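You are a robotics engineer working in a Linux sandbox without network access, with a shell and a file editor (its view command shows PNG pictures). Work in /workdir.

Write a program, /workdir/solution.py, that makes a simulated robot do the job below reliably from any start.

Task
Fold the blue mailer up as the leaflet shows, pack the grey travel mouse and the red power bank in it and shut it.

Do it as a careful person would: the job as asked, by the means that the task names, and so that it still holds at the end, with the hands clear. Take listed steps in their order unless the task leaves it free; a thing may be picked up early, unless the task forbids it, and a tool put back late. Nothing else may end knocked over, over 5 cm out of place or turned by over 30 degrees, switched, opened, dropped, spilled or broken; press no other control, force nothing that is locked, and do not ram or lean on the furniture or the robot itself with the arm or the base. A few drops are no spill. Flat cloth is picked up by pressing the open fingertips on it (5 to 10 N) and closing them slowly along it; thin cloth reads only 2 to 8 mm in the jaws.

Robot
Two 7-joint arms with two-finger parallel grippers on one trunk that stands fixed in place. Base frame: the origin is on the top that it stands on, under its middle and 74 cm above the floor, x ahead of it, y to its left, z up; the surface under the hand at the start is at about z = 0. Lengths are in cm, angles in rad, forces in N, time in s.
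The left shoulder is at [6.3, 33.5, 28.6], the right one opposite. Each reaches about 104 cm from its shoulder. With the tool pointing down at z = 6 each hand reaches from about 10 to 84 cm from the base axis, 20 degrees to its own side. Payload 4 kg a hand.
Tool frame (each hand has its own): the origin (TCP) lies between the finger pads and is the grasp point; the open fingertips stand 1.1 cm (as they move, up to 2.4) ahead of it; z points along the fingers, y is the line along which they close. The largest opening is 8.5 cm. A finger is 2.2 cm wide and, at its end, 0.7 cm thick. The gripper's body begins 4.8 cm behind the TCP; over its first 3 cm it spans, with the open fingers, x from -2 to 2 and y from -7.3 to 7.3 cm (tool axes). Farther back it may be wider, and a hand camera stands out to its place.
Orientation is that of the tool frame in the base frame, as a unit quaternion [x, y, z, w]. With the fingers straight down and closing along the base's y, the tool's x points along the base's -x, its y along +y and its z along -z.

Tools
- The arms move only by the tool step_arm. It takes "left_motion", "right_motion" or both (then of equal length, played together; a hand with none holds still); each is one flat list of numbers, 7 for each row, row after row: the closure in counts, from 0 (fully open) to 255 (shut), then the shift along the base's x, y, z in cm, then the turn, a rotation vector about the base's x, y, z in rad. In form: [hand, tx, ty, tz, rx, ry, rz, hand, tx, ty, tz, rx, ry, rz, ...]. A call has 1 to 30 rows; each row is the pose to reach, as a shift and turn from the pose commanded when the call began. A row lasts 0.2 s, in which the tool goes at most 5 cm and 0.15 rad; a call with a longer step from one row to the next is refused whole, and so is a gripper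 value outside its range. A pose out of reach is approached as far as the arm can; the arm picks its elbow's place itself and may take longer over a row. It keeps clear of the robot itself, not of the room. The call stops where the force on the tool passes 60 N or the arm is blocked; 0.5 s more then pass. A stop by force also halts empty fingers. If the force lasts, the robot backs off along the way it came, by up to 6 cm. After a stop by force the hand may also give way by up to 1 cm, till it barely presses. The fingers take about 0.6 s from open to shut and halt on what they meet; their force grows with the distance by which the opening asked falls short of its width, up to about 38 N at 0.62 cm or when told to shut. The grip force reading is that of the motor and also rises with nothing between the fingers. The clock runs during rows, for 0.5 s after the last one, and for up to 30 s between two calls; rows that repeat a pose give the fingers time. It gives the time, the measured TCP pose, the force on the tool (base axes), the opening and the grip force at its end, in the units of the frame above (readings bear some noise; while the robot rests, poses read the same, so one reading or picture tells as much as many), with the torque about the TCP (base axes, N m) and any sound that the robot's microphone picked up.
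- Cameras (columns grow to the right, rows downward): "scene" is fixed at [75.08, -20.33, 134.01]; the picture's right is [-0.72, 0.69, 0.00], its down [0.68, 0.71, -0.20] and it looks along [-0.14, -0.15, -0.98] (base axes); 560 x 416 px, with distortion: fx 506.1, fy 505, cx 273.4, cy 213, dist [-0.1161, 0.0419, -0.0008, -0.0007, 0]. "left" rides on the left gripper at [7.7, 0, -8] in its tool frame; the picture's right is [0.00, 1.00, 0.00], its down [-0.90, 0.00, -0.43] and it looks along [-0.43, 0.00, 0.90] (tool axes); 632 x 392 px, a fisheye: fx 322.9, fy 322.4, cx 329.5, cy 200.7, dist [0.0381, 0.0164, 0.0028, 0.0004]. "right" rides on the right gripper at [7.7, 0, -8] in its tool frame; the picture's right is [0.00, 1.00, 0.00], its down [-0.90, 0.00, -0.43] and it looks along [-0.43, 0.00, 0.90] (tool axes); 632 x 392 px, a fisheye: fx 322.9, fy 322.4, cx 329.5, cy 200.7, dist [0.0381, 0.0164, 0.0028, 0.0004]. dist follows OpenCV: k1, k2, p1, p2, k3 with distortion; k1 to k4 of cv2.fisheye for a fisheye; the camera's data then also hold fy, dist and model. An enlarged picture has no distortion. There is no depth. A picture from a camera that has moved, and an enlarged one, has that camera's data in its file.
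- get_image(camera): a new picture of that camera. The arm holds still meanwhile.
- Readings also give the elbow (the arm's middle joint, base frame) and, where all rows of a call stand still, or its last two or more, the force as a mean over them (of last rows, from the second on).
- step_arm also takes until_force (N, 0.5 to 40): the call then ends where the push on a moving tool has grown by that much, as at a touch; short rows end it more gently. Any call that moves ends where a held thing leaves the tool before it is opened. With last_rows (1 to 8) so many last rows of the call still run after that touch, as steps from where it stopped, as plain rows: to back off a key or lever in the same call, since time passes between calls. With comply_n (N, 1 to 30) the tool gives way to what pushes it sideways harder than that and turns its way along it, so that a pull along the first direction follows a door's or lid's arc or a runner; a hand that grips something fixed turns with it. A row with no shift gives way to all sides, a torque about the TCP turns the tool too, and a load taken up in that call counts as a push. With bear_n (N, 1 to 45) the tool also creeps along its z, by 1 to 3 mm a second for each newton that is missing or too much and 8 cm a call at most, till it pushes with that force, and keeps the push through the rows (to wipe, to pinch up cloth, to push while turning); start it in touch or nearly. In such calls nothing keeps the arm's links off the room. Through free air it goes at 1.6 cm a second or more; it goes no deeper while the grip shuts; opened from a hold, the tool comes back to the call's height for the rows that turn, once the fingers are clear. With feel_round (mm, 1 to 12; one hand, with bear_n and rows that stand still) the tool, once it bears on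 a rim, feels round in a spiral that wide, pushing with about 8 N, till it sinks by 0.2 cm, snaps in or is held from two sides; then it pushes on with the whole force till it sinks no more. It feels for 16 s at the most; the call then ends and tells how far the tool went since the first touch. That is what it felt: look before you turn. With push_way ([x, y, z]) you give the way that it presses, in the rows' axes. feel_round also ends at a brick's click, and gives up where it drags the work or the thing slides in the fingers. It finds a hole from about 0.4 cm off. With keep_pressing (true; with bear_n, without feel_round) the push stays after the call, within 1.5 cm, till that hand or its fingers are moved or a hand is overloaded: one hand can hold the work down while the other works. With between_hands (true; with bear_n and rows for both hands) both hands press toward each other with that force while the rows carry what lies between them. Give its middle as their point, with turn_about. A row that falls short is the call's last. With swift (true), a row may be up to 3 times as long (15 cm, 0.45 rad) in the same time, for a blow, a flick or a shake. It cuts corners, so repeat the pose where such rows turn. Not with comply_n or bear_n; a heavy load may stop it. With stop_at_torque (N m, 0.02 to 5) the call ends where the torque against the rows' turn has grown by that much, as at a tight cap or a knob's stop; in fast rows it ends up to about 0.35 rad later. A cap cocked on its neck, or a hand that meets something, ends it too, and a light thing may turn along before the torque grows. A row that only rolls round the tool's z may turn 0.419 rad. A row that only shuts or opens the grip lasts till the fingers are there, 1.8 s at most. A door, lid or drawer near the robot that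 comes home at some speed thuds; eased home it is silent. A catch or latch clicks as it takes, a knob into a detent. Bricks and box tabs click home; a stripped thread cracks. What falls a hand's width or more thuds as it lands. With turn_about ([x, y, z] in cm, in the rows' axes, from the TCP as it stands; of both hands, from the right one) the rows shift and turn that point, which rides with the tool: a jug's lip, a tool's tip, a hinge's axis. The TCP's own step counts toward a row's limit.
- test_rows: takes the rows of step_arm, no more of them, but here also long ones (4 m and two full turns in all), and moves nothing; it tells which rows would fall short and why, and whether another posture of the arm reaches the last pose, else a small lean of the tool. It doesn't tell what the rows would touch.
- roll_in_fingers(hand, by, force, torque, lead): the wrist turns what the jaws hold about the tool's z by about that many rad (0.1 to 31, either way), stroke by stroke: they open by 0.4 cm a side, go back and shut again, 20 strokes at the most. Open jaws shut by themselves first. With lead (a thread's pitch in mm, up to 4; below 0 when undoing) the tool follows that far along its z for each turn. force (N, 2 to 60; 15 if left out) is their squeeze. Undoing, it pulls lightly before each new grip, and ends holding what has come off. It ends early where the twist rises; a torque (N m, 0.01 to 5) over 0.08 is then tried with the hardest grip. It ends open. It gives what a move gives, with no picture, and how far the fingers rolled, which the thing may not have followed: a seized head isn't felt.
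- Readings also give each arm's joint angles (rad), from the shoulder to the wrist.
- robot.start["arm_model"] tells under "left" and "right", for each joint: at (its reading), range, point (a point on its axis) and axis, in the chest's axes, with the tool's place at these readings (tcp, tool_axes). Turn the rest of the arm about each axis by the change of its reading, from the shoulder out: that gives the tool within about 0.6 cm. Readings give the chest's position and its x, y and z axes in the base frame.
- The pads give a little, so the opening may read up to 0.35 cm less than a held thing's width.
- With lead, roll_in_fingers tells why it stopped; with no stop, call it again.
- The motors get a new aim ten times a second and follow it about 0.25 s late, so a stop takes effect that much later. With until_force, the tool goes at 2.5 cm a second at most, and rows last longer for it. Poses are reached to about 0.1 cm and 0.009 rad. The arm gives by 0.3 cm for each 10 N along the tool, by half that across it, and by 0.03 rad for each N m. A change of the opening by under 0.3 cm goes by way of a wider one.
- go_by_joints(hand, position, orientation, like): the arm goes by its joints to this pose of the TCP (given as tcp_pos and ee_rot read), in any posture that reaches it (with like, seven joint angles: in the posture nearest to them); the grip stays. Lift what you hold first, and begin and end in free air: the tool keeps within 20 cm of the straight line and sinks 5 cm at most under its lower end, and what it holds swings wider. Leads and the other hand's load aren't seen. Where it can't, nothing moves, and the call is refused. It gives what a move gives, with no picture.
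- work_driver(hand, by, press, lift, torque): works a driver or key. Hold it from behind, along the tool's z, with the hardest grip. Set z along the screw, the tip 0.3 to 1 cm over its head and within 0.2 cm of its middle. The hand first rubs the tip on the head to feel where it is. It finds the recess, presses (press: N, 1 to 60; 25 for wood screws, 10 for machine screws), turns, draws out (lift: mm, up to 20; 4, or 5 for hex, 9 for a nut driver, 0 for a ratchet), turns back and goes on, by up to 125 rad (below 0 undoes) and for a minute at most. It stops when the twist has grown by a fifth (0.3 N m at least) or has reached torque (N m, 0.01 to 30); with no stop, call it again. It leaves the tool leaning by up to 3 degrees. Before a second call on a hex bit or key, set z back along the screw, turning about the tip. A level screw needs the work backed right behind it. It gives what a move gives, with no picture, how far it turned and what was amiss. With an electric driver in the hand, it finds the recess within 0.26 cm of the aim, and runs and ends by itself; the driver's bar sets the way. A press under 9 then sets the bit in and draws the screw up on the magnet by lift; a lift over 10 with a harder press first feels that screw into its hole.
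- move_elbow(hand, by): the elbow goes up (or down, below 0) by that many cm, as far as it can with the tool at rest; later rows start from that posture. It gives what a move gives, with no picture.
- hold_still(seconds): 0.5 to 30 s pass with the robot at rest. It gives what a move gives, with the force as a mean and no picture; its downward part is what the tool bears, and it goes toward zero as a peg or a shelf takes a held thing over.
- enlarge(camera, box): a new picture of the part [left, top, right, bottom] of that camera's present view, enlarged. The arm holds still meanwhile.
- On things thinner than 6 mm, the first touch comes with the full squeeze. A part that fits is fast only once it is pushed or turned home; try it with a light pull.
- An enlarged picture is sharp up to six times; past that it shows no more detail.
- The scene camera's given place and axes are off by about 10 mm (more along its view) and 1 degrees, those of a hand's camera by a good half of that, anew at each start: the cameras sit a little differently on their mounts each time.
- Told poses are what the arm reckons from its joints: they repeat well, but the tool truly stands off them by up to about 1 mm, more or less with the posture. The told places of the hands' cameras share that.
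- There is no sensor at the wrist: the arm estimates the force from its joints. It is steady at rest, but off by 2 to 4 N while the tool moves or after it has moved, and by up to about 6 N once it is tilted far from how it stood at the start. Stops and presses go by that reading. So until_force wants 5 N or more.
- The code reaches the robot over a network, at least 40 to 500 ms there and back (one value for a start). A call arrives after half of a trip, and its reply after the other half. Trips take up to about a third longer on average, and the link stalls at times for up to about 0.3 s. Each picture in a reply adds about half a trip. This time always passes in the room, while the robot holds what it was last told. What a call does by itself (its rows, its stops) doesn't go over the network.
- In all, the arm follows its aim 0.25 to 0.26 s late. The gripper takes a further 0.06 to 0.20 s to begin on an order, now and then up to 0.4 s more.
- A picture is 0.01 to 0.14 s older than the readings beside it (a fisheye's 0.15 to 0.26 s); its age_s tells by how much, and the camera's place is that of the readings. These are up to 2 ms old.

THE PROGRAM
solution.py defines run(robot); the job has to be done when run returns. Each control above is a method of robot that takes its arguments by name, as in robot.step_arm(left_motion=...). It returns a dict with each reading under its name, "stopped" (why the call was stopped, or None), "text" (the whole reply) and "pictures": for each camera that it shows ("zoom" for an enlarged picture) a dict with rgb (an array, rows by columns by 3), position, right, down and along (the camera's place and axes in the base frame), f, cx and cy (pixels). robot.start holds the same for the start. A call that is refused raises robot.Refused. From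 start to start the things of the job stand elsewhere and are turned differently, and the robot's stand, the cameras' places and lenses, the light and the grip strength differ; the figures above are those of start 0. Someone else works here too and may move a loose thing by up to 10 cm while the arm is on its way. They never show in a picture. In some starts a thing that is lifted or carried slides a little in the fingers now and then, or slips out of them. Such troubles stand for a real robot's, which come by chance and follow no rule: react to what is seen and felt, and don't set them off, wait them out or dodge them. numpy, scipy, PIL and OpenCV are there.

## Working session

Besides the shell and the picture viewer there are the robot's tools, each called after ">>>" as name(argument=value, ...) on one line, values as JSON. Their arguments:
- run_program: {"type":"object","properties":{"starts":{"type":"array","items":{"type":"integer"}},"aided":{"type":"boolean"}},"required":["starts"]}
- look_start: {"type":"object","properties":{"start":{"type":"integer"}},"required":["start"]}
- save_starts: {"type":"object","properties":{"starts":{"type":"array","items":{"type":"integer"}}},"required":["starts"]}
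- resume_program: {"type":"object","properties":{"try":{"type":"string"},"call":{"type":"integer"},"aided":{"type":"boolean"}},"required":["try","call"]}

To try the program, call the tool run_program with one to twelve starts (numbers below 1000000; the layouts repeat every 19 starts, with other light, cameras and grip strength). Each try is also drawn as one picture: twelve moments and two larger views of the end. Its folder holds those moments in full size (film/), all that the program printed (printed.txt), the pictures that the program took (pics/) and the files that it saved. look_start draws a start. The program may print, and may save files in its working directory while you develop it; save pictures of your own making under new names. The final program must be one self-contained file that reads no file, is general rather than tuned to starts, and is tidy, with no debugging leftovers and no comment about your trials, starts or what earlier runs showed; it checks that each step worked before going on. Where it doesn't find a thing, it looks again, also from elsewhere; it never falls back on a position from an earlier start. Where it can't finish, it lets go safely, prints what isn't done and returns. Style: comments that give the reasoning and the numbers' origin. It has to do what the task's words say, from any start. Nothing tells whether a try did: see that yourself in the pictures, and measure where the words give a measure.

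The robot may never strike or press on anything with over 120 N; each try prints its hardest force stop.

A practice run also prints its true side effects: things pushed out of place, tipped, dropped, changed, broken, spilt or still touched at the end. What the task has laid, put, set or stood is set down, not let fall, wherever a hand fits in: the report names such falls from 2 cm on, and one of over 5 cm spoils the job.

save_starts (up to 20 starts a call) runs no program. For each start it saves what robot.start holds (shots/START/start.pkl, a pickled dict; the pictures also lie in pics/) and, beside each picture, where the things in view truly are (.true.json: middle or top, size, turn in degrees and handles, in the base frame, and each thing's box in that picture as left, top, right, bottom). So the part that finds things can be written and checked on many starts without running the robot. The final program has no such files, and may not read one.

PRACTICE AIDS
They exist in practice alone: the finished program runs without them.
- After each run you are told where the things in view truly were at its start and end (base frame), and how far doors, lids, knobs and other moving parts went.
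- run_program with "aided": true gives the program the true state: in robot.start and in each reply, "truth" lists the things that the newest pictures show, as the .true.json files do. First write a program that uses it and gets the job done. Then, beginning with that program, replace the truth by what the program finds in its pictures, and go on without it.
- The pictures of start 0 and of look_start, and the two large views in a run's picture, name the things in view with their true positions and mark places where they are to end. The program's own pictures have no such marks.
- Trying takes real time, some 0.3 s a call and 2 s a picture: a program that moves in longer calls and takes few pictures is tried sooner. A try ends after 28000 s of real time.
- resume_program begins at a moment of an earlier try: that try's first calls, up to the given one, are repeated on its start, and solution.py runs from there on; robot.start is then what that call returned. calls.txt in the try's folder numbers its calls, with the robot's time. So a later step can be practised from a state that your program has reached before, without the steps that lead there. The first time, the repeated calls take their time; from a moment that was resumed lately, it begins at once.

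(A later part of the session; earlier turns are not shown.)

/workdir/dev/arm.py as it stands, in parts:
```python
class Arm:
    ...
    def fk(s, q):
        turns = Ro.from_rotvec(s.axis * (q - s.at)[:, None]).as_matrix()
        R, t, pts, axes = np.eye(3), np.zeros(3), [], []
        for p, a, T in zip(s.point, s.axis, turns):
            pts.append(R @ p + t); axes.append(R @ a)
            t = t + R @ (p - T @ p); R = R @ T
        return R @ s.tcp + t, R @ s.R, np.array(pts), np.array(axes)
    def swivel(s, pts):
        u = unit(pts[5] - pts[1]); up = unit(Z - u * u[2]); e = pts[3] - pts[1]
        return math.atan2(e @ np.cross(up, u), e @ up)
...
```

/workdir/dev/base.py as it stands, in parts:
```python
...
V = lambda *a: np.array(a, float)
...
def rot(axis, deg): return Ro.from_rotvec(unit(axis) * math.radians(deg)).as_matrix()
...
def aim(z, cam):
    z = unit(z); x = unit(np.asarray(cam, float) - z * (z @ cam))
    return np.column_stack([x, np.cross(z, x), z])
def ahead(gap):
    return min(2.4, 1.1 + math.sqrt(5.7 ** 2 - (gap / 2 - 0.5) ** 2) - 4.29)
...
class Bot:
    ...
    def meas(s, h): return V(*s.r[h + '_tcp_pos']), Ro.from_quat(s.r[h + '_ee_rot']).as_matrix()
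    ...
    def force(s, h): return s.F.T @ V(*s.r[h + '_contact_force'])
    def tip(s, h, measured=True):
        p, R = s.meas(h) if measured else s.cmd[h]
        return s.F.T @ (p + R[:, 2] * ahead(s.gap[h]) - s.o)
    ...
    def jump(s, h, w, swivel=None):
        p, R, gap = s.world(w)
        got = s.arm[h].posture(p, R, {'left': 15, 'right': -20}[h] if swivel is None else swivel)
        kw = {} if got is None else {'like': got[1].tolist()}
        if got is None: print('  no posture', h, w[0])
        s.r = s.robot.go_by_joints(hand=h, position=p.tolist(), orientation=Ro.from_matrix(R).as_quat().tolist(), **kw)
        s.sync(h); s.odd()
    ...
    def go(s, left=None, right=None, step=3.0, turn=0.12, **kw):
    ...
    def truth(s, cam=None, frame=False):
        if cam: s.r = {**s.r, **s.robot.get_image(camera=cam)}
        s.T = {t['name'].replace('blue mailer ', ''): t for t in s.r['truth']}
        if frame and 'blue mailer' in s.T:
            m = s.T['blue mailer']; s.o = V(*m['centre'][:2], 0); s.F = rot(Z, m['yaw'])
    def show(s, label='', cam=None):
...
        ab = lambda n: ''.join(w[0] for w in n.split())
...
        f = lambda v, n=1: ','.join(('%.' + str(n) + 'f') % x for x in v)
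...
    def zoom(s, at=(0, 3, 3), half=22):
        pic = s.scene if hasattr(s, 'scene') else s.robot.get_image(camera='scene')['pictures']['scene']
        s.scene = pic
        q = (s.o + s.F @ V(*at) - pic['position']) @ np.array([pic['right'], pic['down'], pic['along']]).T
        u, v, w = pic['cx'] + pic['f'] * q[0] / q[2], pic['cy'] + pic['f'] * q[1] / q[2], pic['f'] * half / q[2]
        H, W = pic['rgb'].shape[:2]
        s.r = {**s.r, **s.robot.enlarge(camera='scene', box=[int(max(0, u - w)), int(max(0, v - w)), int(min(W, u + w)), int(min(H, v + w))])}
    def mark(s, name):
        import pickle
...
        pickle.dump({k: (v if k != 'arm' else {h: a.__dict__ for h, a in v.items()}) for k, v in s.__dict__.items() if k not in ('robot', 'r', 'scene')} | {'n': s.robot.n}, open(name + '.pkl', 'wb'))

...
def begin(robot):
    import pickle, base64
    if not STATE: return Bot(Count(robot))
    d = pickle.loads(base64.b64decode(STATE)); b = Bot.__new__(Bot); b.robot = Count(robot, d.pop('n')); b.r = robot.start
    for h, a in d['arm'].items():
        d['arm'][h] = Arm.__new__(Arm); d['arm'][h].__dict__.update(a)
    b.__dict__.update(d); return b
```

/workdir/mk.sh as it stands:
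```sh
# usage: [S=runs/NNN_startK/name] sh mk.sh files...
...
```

```bash
cd /workdir
cat > dev/model.py <<'E'
# name: (parent, point on the crease, its axis, outline on the flat blank)
def _panels():
    sym = lambda half: half + [(-x, y) for x, y in reversed(half)]
    P = {'floor': (None, None, None, sym([(9.84, -5.9), (9.84, 5.9)])),
         'front': ('floor', (0, -5.9), -X, sym([(0, -11.0), (0.7, -11.3), (1.05, -12.05), (9.5, -12.05), (9.5, -5.9)])[:-1]),
         'back': ('floor', (0, 5.9), X, sym([(9.5, 5.9), (9.5, 12.2)])),
         'lid': ('back', (0, 12.2), X, sym([(8.7, 12.2), (8.7, 23.4), (8.05, 23.4), (8.05, 23.67)])),
         'tuck': ('lid', (0, 23.67), X, sym([(8.05, 23.67), (8.05, 26.5), (7.85, 27.4), (7.35, 28.15), (6.6, 28.62), (5.75, 28.8)]))}
    ear = [(9.5, 6.2), (10.3, 6.05), (14.4, 6.05), (14.75, 6.4), (14.75, 10.25), (12.4, 11.6), (9.5, 11.85)]
    wing = [(8.7, 12.3), (10.3, 12.8), (11.7, 14.0), (12.8, 15.3), (13.8, 17.1), (13.8, 20.75), (8.7, 22.6)]
    for s, n in ((1, 'right'), (-1, 'left')):
        side = lambda pts: [(s * x, y) for x, y in pts]
        strip = lambda x0, w0, x1, w1: side([(x0, -w0), (x1, -w1), (x1, w1), (x0, w0)])
        P[n + ' front ear'] = ('front', (s * 9.5, 0), -s * Y, side([(x, -y) for x, y in ear]))
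        P[n + ' back ear'] = ('back', (s * 9.5, 0), -s * Y, side(ear))
        P[n + ' outer'] = ('floor', (s * 9.84, 0), -s * Y, strip(9.84, 6.0, 16.15, 6.0))
        P[n + ' top'] = (n + ' outer', (s * 16.15, 0), -s * Y, strip(16.15, 5.55, 16.82, 5.55))
        P[n + ' inner'] = (n + ' top', (s * 16.82, 0), -s * Y, strip(16.82, 5.55, 22.5, 5.25))
        P[n + ' wing'] = ('lid', (s * 8.7, 0), -s * Y, side(wing))
    return P
PANELS = _panels()
def frames(fold):
    out = {}
    for name, (parent, at, axis, _) in PANELS.items():
        if parent is None: out[name] = (np.eye(3), np.zeros(3)); continue
        R, t = out[parent]; T = rot(axis, fold.get(name, 0.0)); p = V(*at, 0.15)
        out[name] = (R @ T, t + R @ (p - T @ p))
    return out
def spot(fold, name, x, y, z=0.15):
    R, t = frames(fold)[name]; return R @ V(x, y, z) + t
TRUE = {'front': 'front wall', 'back': 'back wall', 'lid': 'lid', 'tuck': 'tuck flap'}
for n in ('left', 'right'):
    TRUE.update({n + ' front ear': n + ' front ear', n + ' back ear': n + ' back ear', n + ' outer': n + ' outer wall', n + ' top': n + ' wall top', n + ' inner': n + ' inner wall', n + ' wing': n + ' lid wing'})
E
cat > dev/draw.py <<'E'
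def hand_boxes(gap):
    """boxes (corner arrays) of the gripper in the tool frame"""
    a = ahead(gap); h = gap / 2; out = []
    def prism(pts, x0, x1): out.append(np.array([(x, y, z) for x in (x0, x1) for y, z in pts]))
    rect = lambda y0, y1, z0, z1: [(y0, z0), (y1, z0), (y1, z1), (y0, z1)]
    k = 6.1 + 1.2 * min(1, gap / 8.5); kz = -6.2 - 3 * gap / 8.5
    for s in (1, -1):
        prism(rect(s * h, s * (h + .7), a, a - 3.7), -1.1, 1.1)
        prism(rect(s * h, s * (h + 1.3), a - .7, a - 5), -1.0, 1.0)
        prism([(s * (h + .5), a - 4.2), (s * (h + 3.2), a - 4.3), (s * k, kz), (s * 3, -8.5)], -1.4, 1.4)
        prism([(s * h, a - 4.2), (s * (h + 1), a - 4.2), (s * 1.8, -8), (s * .7, -8)], -1.95, 1.95)
    prism([(-1.5, -4.8), (1.5, -4.8), (4.2, -8), (-4.2, -8)], -2, 2)
    prism(rect(-3.7, 3.7, -9.8, -35), -3.7, 3.7)
    prism(rect(-1.7, 1.7, -8.2, -12.3), -5.4, -3.3)
    prism(rect(-2, 2, -8.3, -12), 6, 9.6)
    prism(rect(-4, 4, -13.6, -16.5), 3.5, 7.7)
    return out
def snap(b, label):
    """practice: side views of the true state"""
    b.truth(); m = b.T.get('blue mailer')
    b.fold_true = getattr(b, 'fold_true', {})
    for k, n in TRUE.items():
        if n in b.T: b.fold_true[k] = b.T[n]['now']
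    fr = frames(b.fold_true)
    Rm, tm = np.eye(3), np.zeros(3)
    if m:
        src = [(0, 0, .15)]; dst = [m['centre']]
        for k, n in TRUE.items():
            if n in b.T and k in ('front', 'back', 'left outer', 'right outer'):
                src.append((*PANELS[k][1], .15)); dst.append(b.T[n]['pivot'])
        src = np.array(src, float); dst = (np.array(dst) - b.o) @ b.F
        if len(src) >= 3 and np.linalg.matrix_rank(src - src.mean(0), 0.1) == 2 and m['tilt'] > 0:
            Rm = Ro.align_vectors(dst - dst.mean(0), src - src.mean(0))[0].as_matrix()
        else: Rm = b.F.T @ rot(Z, m['yaw'])
        tm = dst.mean(0) - Rm @ src.mean(0)
    k = 11; im = np.full((300, 1320, 3), 255, np.uint8)
    views = [(lambda p: np.c_[260 + k * p[:, 0], 275 - k * p[:, 2]], 0, 520), (lambda p: np.c_[200 + k * p[:, 1], 275 - k * p[:, 2]], 520, 950), (lambda p: np.c_[185 + 7 * p[:, 0], 190 - 7 * p[:, 1]], 950, 1320)]
    for f, u0, u1 in views:
        v = np.full((300, u1 - u0, 3), 255, np.uint8)
        if u0 < 900: cv2.line(v, (0, 275), (600, 275), (150, 150, 150))
        for h, col in (('left', (0, 150, 0)), ('right', (0, 0, 220))):
            p, R = b.meas(h)
            for box in hand_boxes(b.r[h + '_finger_gap']):
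                q = f((box @ R.T + p - b.o) @ b.F)
                cv2.polylines(v, [cv2.convexHull((q * 16).astype(np.int32))], True, col, 1, cv2.LINE_AA, 4)
        for name, (_, _, _, pts) in PANELS.items():
            R, t = fr[name]; q = f((np.c_[pts, np.full(len(pts), .15)] @ R.T + t) @ Rm.T + tm)
            cv2.polylines(v, [(q * 16).astype(np.int32)], True, (200, 80, 0), 1, cv2.LINE_AA, 4)
        im[:, u0:u1] = v; im[:, u0] = 0
    cv2.putText(im, label, (5, 15), 0, .5, (0, 0, 0)); im[-1] = 0
    b.nsnap = getattr(b, 'nsnap', 0) + 1
    cv2.imwrite('snap_%03d_%s.png' % (b.nsnap, label.replace(' ', '_')), im)
E
python3 - <<'E'
s=open('dev/base.py').read()
old=s[s.index("    def show(s"):s.index("    def zoom(s")]
new='''    def show(s, label='', cam=None):
        s.truth(cam); m = s.T.get('blue mailer'); snap(s, label)
        ab = lambda n: ''.join(w[0] for w in n.split())
        last = getattr(s, 'shown', {}); now = {n: t['now'] for n, t in sorted(s.T.items()) if 'now' in t}
        txt = ' '.join('%s=%.0f' % (ab(n), a) for n, a in now.items() if abs(a - last.get(n, 0)) > 1.5)
        s.shown = {**last, **{n: a for n, a in now.items() if abs(a - last.get(n, 0)) > 1.5}}
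        f = lambda v, n=1: ','.join(('%.' + str(n) + 'f') % x for x in v)
        if m: txt += ' |M %s y%+.0f t%s' % (f(s.F.T @ (V(*m['centre']) - s.o)), (m['yaw'] - math.degrees(math.atan2(s.F[1, 0], s.F[0, 0])) + 180) % 360 - 180, m['tilt'])
        sw = lambda h: math.degrees(s.arm[h].swivel(s.arm[h].fk(V(*s.r[h + '_joint angles']))[2]))
        print('%s: %s' % (label, txt), *['|%s %s F%s g%.1f s%.0f' % (h[0].upper(), f(s.tip(h)), f(s.force(h), 0), s.r[h + '_finger_gap'], sw(h)) for h in ('left', 'right')])
'''
s=s.replace(old,new)
s=s.replace("print('MARK', name, s.robot.n)","print('MARK', name, s.robot.n, 't%.0f' % s.r['time_s'])")
open('dev/base.py','w').write(s)
E
sed -i 's#dev/arm.py#dev/arm.py dev/model.py dev/draw.py#' mk.sh
cat > sn.py <<'E'
# python3 sn.py RUN label1 label2 ... (or numbers) -> pics/s.png ; stacks the side-view snapshots
import sys,glob,cv2,numpy as np
d=sorted(glob.glob('runs/%03d_*'%int(sys.argv[1])))[0]; fs=sorted(glob.glob(d+'/snap_*.png'))
sel=[f for f in fs if len(sys.argv)==2 or any(f.endswith('_'+a+'.png') or (a.isdigit() and 'snap_%03d'%int(a) in f) for a in sys.argv[2:])]
cv2.imwrite('pics/s.png',np.vstack([cv2.imread(f) for f in sel[-5:]])); print([f.split('/')[-1] for f in sel[-5:]])
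E
cat > dev/st.py <<'E'
def table(u, n): return V(n - u, n + u, 0) / 2 ** .5
def lean(sx, sy, cam):
    """tool leaning sx deg toward +x and sy deg toward +y"""
    return aim(rot(X, -sy) @ rot(Y, sx) @ -Z, cam)

def st_push(b):
    RR = aim(-Z, -Y)
    b.jump('right', ((0, 31, 12), RR, 8.5))
    b.go(right=[((0, 30.5, 2), RR, 8.5)])
    b.go(right=[((0, 30.5, -0.05), RR, 8.5)], step=0.5)
    n = V(1, 1, 0) / 2 ** .5; o0 = b.o.copy()
    for k in (1, 2, 3):
        b.o = o0 + n * (25 - n @ o0) * k / 3; b.F = rot(Z, 147 - 4 * k)
        b.go(right=[((0, 29.9, -0.05), RR, 8.5)], step=1, turn=0.03)
    b.go(right=[((0, 31, 4), RR, 8.5)]); b.truth(frame=True); b.show('pushed')

def st_front(b):
    RR = lean(0, 30, -Y)
    b.go(right=[((3, 3.5, 4), RR, 8.5)])
    b.go(right=[((3, 3.5, 0.0), RR, 8.5)], step=0.5); b.show('press')
    W = lambda y, z, l: ((5, y, z), lean(42, -l, -X), 0)
    b.jump('left', W(-16, 12, 30), 10)
    b.go(left=[W(-15, -1.8, 42)])
    b.go(left=[W(-11.3, -2.2, 42)], step=1); b.show('under')
    b.go(left=[W(-11, 0, 42), W(-10.3, 1.5, 42), W(-9, 2.8, 42), W(-7, 3.8, 42)], step=0.7); b.show('f1')
    b.go(left=[W(-5, 3.9, 42), W(-3.3, 3.2, 42)], step=0.7); b.show('f2')
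    b.go(left=[W(-5, 4, 42), W(-9, 4, 42), W(-13, 4, 42)], step=1.5); b.show('rel')
    b.go(right=[((3, 3.5, 15), RR, 8.5)], left=[W(-13, 15, 20)]); b.truth(frame=True)

def wall_grip(fold, x, lean_x, depth=2.8):
    """pose that pinches the front wall at x, tool in the wall's plane"""
    R, t = frames(fold)['front']
    return spot(fold, 'front', x, -12.05 + depth), aim(R @ rot(Z, lean_x) @ Y, R @ -X)

def st_carry(b):
    fold = {'front': b.T['front wall']['now']}
    p, R = wall_grip(fold, 3.5, 25)
    b.go(left=[(p - 8 * R[:, 2], R, 4)], right=[((-20, 20, 25), lean(-10, 0, -Y), 8.5)])
    b.go(left=[(p, R, 4), (p, R, 0), (p, R, 0)]); b.show('pinch')
    T = rot(X, 8); up = (T @ (p - V(0, -5.9, 0)) + V(0, -5.9, 2.5), T @ R, 0)
    b.go(left=[up], step=1); b.show('lifted')
    b.o = table(-50, 19); b.F = rot(Z, 120)
    b.go(left=[up], step=1.5, turn=0.05); b.show('carried')
    b.grip = (p, R)

def run(robot):
    b = begin(robot); b.truth(frame=True); b.truth('scene')
    st_push(b); b.mark('pushed'); st_front(b); b.mark('front'); st_carry(b); b.mark('carried')
    b.zoom(half=35)
E
sh mk.sh dev/st.py
```

```text
(no output)
```

>>> run_program(starts=[17], aided=true)

```text
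start 17: the program ran to its end; ended at 54 s after 23 calls; force stops 0; side effects: lost box front is still touched; picture: runs/018_start17/film.png
truly, at the start (base frame, cm): blue mailer middle [49.7, -31.3, 0.2], turned 147.0 degrees; grey travel mouse middle [61.4, -70.6, 1.1], turned 25.0 degrees; blue mailer inside top [49.4, -31.7, 0.3], turned 147.0 degrees; red power bank middle [27.0, -33.6, 0.9], turned 0.0 degrees; leaflet middle [36.2, -74.2, 13.3], turned 137.0 degrees; blue mailer right front ear middle [44.3, -17.3, 0.2], turned to -0.0 degrees (shut 90.0, open 0.0); blue mailer left lid wing middle [49.2, -52.5, 0.2], turned to 0.0 degrees (shut 90.0, open 0.0); blue mailer front wall middle [54.6, -23.8, 0.2], turned to 0.0 degrees (shut 90.0, open 0.0); blue mailer tuck flap middle [35.3, -53.6, 0.2], turned to -0.0 degrees (shut 90.0, open 0.0); blue mailer lid middle [39.9, -46.4, 0.2], turned to -0.0 degrees (shut 90.0, open 0.0); blue mailer left back ear middle [55.0, -45.4, 0.2], turned to 0.0 degrees (shut 90.0, open 0.0); blue mailer right outer wall middle [38.7, -24.3, 0.2], turned to -0.0 degrees (shut 90.0, open 0.0); blue mailer right wall top middle [35.8, -22.4, 0.2], turned to 0.0 degrees (shut 90.0, open 0.0); blue mailer right inner wall middle [32.9, -20.6, 0.2], turned to 0.0 degrees (shut 90.0, open 0.0); blue mailer back wall middle [44.8, -39.0, 0.2], turned to -0.0 degrees (shut 90.0, open 0.0); blue mailer left front ear middle [64.7, -30.4, 0.2], turned to -0.0 degrees (shut 90.0, open 0.0)
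truly, at the end (base frame, cm): blue mailer middle [48.9, -21.8, 2.1], turned 120.0 degrees; grey travel mouse middle [61.4, -70.6, 1.1], turned 25.0 degrees; blue mailer inside top [48.5, -22.0, 2.3], turned 120.0 degrees; red power bank middle [18.0, -28.5, 0.9], turned 49.0 degrees; blue mailer front wall middle [55.3, -18.1, 5.3], turned to 56.4 degrees (shut 90.0, open 0.0); blue mailer right front ear middle [49.2, -7.6, 5.2], turned to -1.4 degrees (shut 90.0, open 0.0); blue mailer right outer wall middle [42.4, -10.6, 2.2], turned to 0.1 degrees (shut 90.0, open 0.0); blue mailer right wall top middle [40.6, -7.5, 2.3], turned to 0.0 degrees (shut 90.0, open 0.0); blue mailer left front ear middle [61.4, -28.6, 5.1], turned to -1.4 degrees (shut 90.0, open 0.0); blue mailer right inner wall middle [38.9, -4.6, 2.3], turned to -0.0 degrees (shut 90.0, open 0.0); blue mailer back wall middle [41.0, -26.3, 1.5], turned to 0.2 degrees (shut 90.0, open 0.0); blue mailer right back ear middle [35.1, -15.8, 1.6], turned to 0.1 degrees (shut 90.0, open 0.0); blue mailer left outer wall middle [55.4, -33.1, 2.1], turned to 0.1 degrees (shut 90.0, open 0.0); blue mailer left wall top middle [57.1, -36.1, 2.0], turned to 0.0 degrees (shut 90.0, open 0.0); blue mailer left back ear middle [47.3, -36.7, 1.4], turned to 0.1 degrees (shut 90.0, open 0.0); blue mailer left inner wall middle [58.9, -39.0, 2.0], turned to -0.0 degrees (shut 90.0, open 0.0)
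truly, parts that move: blue mailer right front ear turns from 90 (shut) to 0 (open) degrees: -0 at the start, -1.4 to -0 on the way, -1.4 at the end; blue mailer left lid wing turns from 90 (shut) to 0 (open) degrees: 0 at the start, 0 to 0 on the way, 0 at the end; blue mailer front wall turns from 90 (shut) to 0 (open) degrees: 0 at the start, 0 to 135 on the way, 56.4 at the end; blue mailer tuck flap turns from 90 (shut) to 0 (open) degrees: -0 at the start, -0.1 to -0 on the way, -0.1 at the end; blue mailer lid turns from 90 (shut) to 0 (open) degrees: -0 at the start, -0 to -0 on the way, 0 at the end; blue mailer left back ear turns from 90 (shut) to 0 (open) degrees: 0 at the start, 0 to 0.1 on the way, 0.1 at the end; blue mailer right outer wall turns from 90 (shut) to 0 (open) degrees: -0 at the start, -0 to 1.1 on the way, 0.1 at the end; blue mailer right wall top turns from 90 (shut) to 0 (open) degrees: 0 at the start, 0 to 0 on the way, 0 at the end
pushed:  |M 0.0,0.0,0.2 y+0 t0 |L 14.2,-6.4,28.7 F-2,-1,0 g8.5 s-2 |R 1.0,31.6,4.0 F0,-0,0 g8.5 s-13
MARK pushed 8 t21
press:  |M 0.0,0.0,0.2 y+0 t0 |L 14.2,-6.4,28.7 F-0,-2,-1 g8.5 s-2 |R 3.1,3.5,0.8 F2,5,19 g8.5 s-22
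under:  |M 0.0,0.0,0.2 y+0 t0 |L 5.1,-11.8,-2.3 F-3,-11,-1 g0.0 s23 |R 3.0,3.5,0.8 F2,4,19 g8.5 s-22
f1: bw=2 fw=77 |M 0.0,0.0,0.4 y+0 t2 |L 5.1,-7.5,3.6 F-2,-9,-4 g0.0 s25 |R 3.0,3.5,0.8 F2,5,21 g8.5 s-22
f2: bw=0 fw=135 |M 0.0,0.0,0.2 y+0 t0 |L 5.0,-4.0,3.3 F-5,-10,2 g0.0 s29 |R 3.0,3.5,0.8 F2,4,20 g8.5 s-22
rel: fw=68 |M 0.0,0.0,0.2 y+0 t0 |L 5.0,-13.0,4.0 F-2,-4,-0 g0.0 s20 |R 3.0,3.5,0.8 F2,4,19 g8.5 s-22
MARK front 17 t45
pinch:  |M -0.1,-0.1,0.2 y+0 t0 |L 3.5,-7.2,3.2 F-2,-1,1 g0.3 s-1 |R -19.9,20.1,24.9 F2,1,2 g8.5 s-34
lifted: fw=57 |M 0.1,-0.1,2.1 y+0 t4 |L 3.5,-7.6,5.4 F-1,-1,-1 g0.3 s1 |R -19.9,20.0,24.9 F1,1,2 g8.5 s-34
carried:  |M 0.0,-0.2,2.2 y+0 t4 |L 3.6,-7.7,5.5 F-1,-3,0 g0.3 s4 |R -30.7,5.8,24.9 F1,1,2 g8.5 s-34
MARK carried 21 t54
```

```bash
cd /workdir; python3 sn.py 18 under f2 carried
```

```text
['snap_003_under.png', 'snap_005_f2.png', 'snap_009_carried.png']
```

View /workdir/pics/s.png

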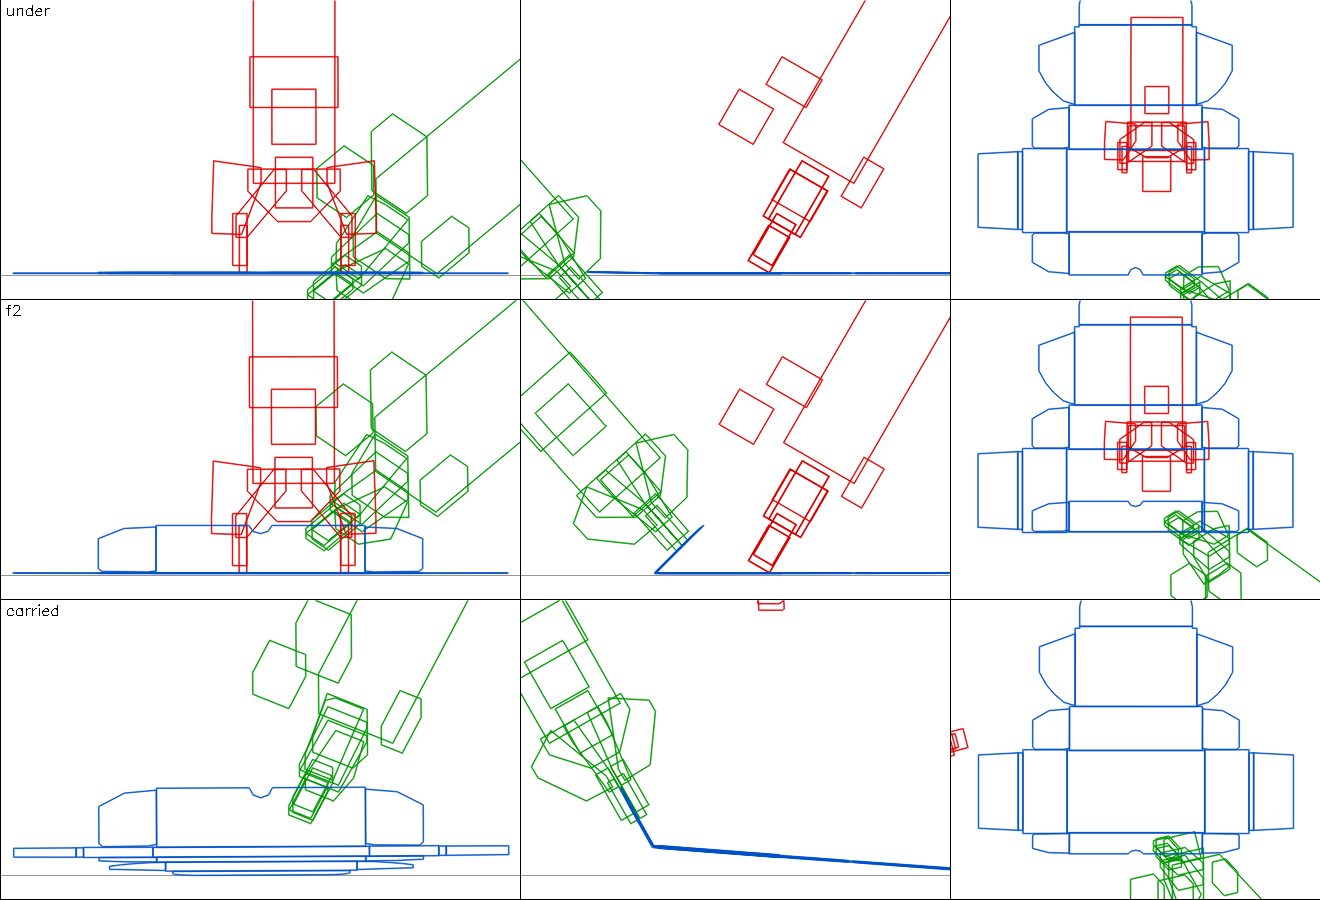

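```bash
cd /workdir && ls && cat mk.sh && cat dev/base.py
```

```text
__pycache__
dev
lib0.py
mk.sh
pics
runs
shots
sn.py
solution.py
start0
# usage: [S=runs/NNN_startK/name] sh mk.sh files...
{ if [ -n "$S" ]; then echo "STATE = '$(base64 -w0 $S.pkl)'"; else echo "STATE = None"; fi; cat dev/base.py dev/arm.py dev/model.py dev/draw.py "$@"; } > solution.py; python3 -m py_compile solution.py
import math
import numpy as np
import cv2
from scipy.spatial.transform import Rotation as Ro

V = lambda *a: np.array(a, float)
X, Y, Z = np.eye(3)
def unit(v): return np.asarray(v, float) / np.linalg.norm(v)
def rot(axis, deg): return Ro.from_rotvec(unit(axis) * math.radians(deg)).as_matrix()
def tool(z, y):
    z = unit(z); y = unit(np.asarray(y, float) - z * (z @ y))
    return np.column_stack([np.cross(y, z), y, z])
def aim(z, cam):
    z = unit(z); x = unit(np.asarray(cam, float) - z * (z @ cam))
    return np.column_stack([x, np.cross(z, x), z])
def ahead(gap):
    return min(2.4, 1.1 + math.sqrt(5.7 ** 2 - (gap / 2 - 0.5) ** 2) - 4.29)
def counts(gap): return float(np.clip(round(255 * (1 - gap / 8.5)), 0, 255))

class Bot:
    def __init__(s, robot):
        s.robot = robot; s.r = robot.start; s.cmd = {}; s.gap = {}
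        for h in ('left', 'right'):
            s.sync(h); s.gap[h] = s.r[h + '_finger_gap'] if s.r[h + '_finger_gap'] > 0.4 else 0
        s.o = np.zeros(3); s.F = np.eye(3); s.T = {}
        s.arm = {h: Arm(robot.start, h) for h in ('left', 'right')}
    def meas(s, h): return V(*s.r[h + '_tcp_pos']), Ro.from_quat(s.r[h + '_ee_rot']).as_matrix()
    def sync(s, h): s.cmd[h] = s.meas(h)
    def force(s, h): return s.F.T @ V(*s.r[h + '_contact_force'])
    def tip(s, h, measured=True):
        p, R = s.meas(h) if measured else s.cmd[h]
        return s.F.T @ (p + R[:, 2] * ahead(s.gap[h]) - s.o)
    def ori(s, h): return s.F.T @ s.cmd[h][1]
    def world(s, w):
        p, R, gap = w; R = s.F @ R
        return s.o + s.F @ V(*p) - R[:, 2] * ahead(gap), R, gap
    def jump(s, h, w, swivel=None):
        p, R, gap = s.world(w)
        got = s.arm[h].posture(p, R, {'left': 15, 'right': -20}[h] if swivel is None else swivel)
        kw = {} if got is None else {'like': got[1].tolist()}
        if got is None: print('  no posture', h, w[0])
        s.r = s.robot.go_by_joints(hand=h, position=p.tolist(), orientation=Ro.from_matrix(R).as_quat().tolist(), **kw)
        s.sync(h); s.odd()
    def odd(s):
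        for line in s.r['text'].split('\n'):
            if not line.startswith(('time_s', 'left_', 'right_', 'chest', 'left joints allow', 'right joints allow', 'stops so far', 'hardest press', 'stopped in')) and line.strip(): print('  >>', line[:250])
    def rows(s, h, ws, step, turn):
        p, R = s.cmd[h]; g = s.gap[h]; out = []
        for w in ws:
            q, S, k = s.world(w); d = Ro.from_matrix(S @ R.T).as_rotvec()
            a, b = p + R[:, 2] * ahead(g), q + S[:, 2] * ahead(k)
            n = max(1, math.ceil(max(np.linalg.norm(q - p) / step, np.linalg.norm(d) / turn, abs(k - g) / 2.5) - 1e-6))
            for i in range(1, n + 1):
                t = i / n; Rt = Ro.from_rotvec(d * t).as_matrix() @ R; gt = g + (k - g) * t
                out.append((a + (b - a) * t - Rt[:, 2] * ahead(gt), Rt, gt))
            p, R, g = q, S, k
        return out
    def go(s, left=None, right=None, step=3.0, turn=0.12, **kw):
        plan = {h: s.rows(h, ws, step, turn) for h, ws in (('left', left), ('right', right)) if ws}
        n = max(map(len, plan.values()))
        for h in plan: plan[h] += [plan[h][-1]] * (n - len(plan[h]))
        for i in range(0, n, 30):
            args = {}
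            for h, rows in plan.items():
                p, R = s.cmd[h]
                args[h + '_motion'] = [float(x) for q, S, g in rows[i:i + 30] for x in (counts(g), *(q - p), *Ro.from_matrix(S @ R.T).as_rotvec())]
            s.r = s.robot.step_arm(**args, **kw); s.odd()
            for h, rows in plan.items():
                q, S, s.gap[h] = rows[i:i + 30][-1]; s.cmd[h] = (q, S)
                if s.r['stopped'] or 'bear_n' in kw or 'comply_n' in kw: s.sync(h)
            if s.r['stopped']:
                print('  STOP', s.r['stopped']); return False
        return True
    # ---- practice only
    def truth(s, cam=None, frame=False):
        if cam: s.r = {**s.r, **s.robot.get_image(camera=cam)}
        s.T = {t['name'].replace('blue mailer ', ''): t for t in s.r['truth']}
        if frame and 'blue mailer' in s.T:
            m = s.T['blue mailer']; s.o = V(*m['centre'][:2], 0); s.F = rot(Z, m['yaw'])
    def show(s, label='', cam=None):
        s.truth(cam); m = s.T.get('blue mailer'); snap(s, label)
        ab = lambda n: ''.join(w[0] for w in n.split())
        last = getattr(s, 'shown', {}); now = {n: t['now'] for n, t in sorted(s.T.items()) if 'now' in t}
        txt = ' '.join('%s=%.0f' % (ab(n), a) for n, a in now.items() if abs(a - last.get(n, 0)) > 1.5)
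        s.shown = {**last, **{n: a for n, a in now.items() if abs(a - last.get(n, 0)) > 1.5}}
        f = lambda v, n=1: ','.join(('%.' + str(n) + 'f') % x for x in v)
        if m: txt += ' |M %s y%+.0f t%s' % (f(s.F.T @ (V(*m['centre']) - s.o)), (m['yaw'] - math.degrees(math.atan2(s.F[1, 0], s.F[0, 0])) + 180) % 360 - 180, m['tilt'])
        sw = lambda h: math.degrees(s.arm[h].swivel(s.arm[h].fk(V(*s.r[h + '_joint angles']))[2]))
        print('%s: %s' % (label, txt), *['|%s %s F%s g%.1f s%.0f' % (h[0].upper(), f(s.tip(h)), f(s.force(h), 0), s.r[h + '_finger_gap'], sw(h)) for h in ('left', 'right')])
    def zoom(s, at=(0, 3, 3), half=22):
        pic = s.scene if hasattr(s, 'scene') else s.robot.get_image(camera='scene')['pictures']['scene']
        s.scene = pic
        q = (s.o + s.F @ V(*at) - pic['position']) @ np.array([pic['right'], pic['down'], pic['along']]).T
        u, v, w = pic['cx'] + pic['f'] * q[0] / q[2], pic['cy'] + pic['f'] * q[1] / q[2], pic['f'] * half / q[2]
        H, W = pic['rgb'].shape[:2]
        s.r = {**s.r, **s.robot.enlarge(camera='scene', box=[int(max(0, u - w)), int(max(0, v - w)), int(min(W, u + w)), int(min(H, v + w))])}
    def mark(s, name):
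        import pickle
        print('MARK', name, s.robot.n, 't%.0f' % s.r['time_s'])
        pickle.dump({k: (v if k != 'arm' else {h: a.__dict__ for h, a in v.items()}) for k, v in s.__dict__.items() if k not in ('robot', 'r', 'scene')} | {'n': s.robot.n}, open(name + '.pkl', 'wb'))

class Count:
    def __init__(s, robot, n=0): s._r = robot; s.n = n; s.start = robot.start; s.Refused = robot.Refused
    def __getattr__(s, k):
        def call(**kw):
            s.n += 1
            return getattr(s._r, k)(**kw)
        return call
def begin(robot):
    import pickle, base64
    if not STATE: return Bot(Count(robot))
    d = pickle.loads(base64.b64decode(STATE)); b = Bot.__new__(Bot); b.robot = Count(robot, d.pop('n')); b.r = robot.start
    for h, a in d['arm'].items():
        d['arm'][h] = Arm.__new__(Arm); d['arm'][h].__dict__.update(a)
    b.__dict__.update(d); return b
```

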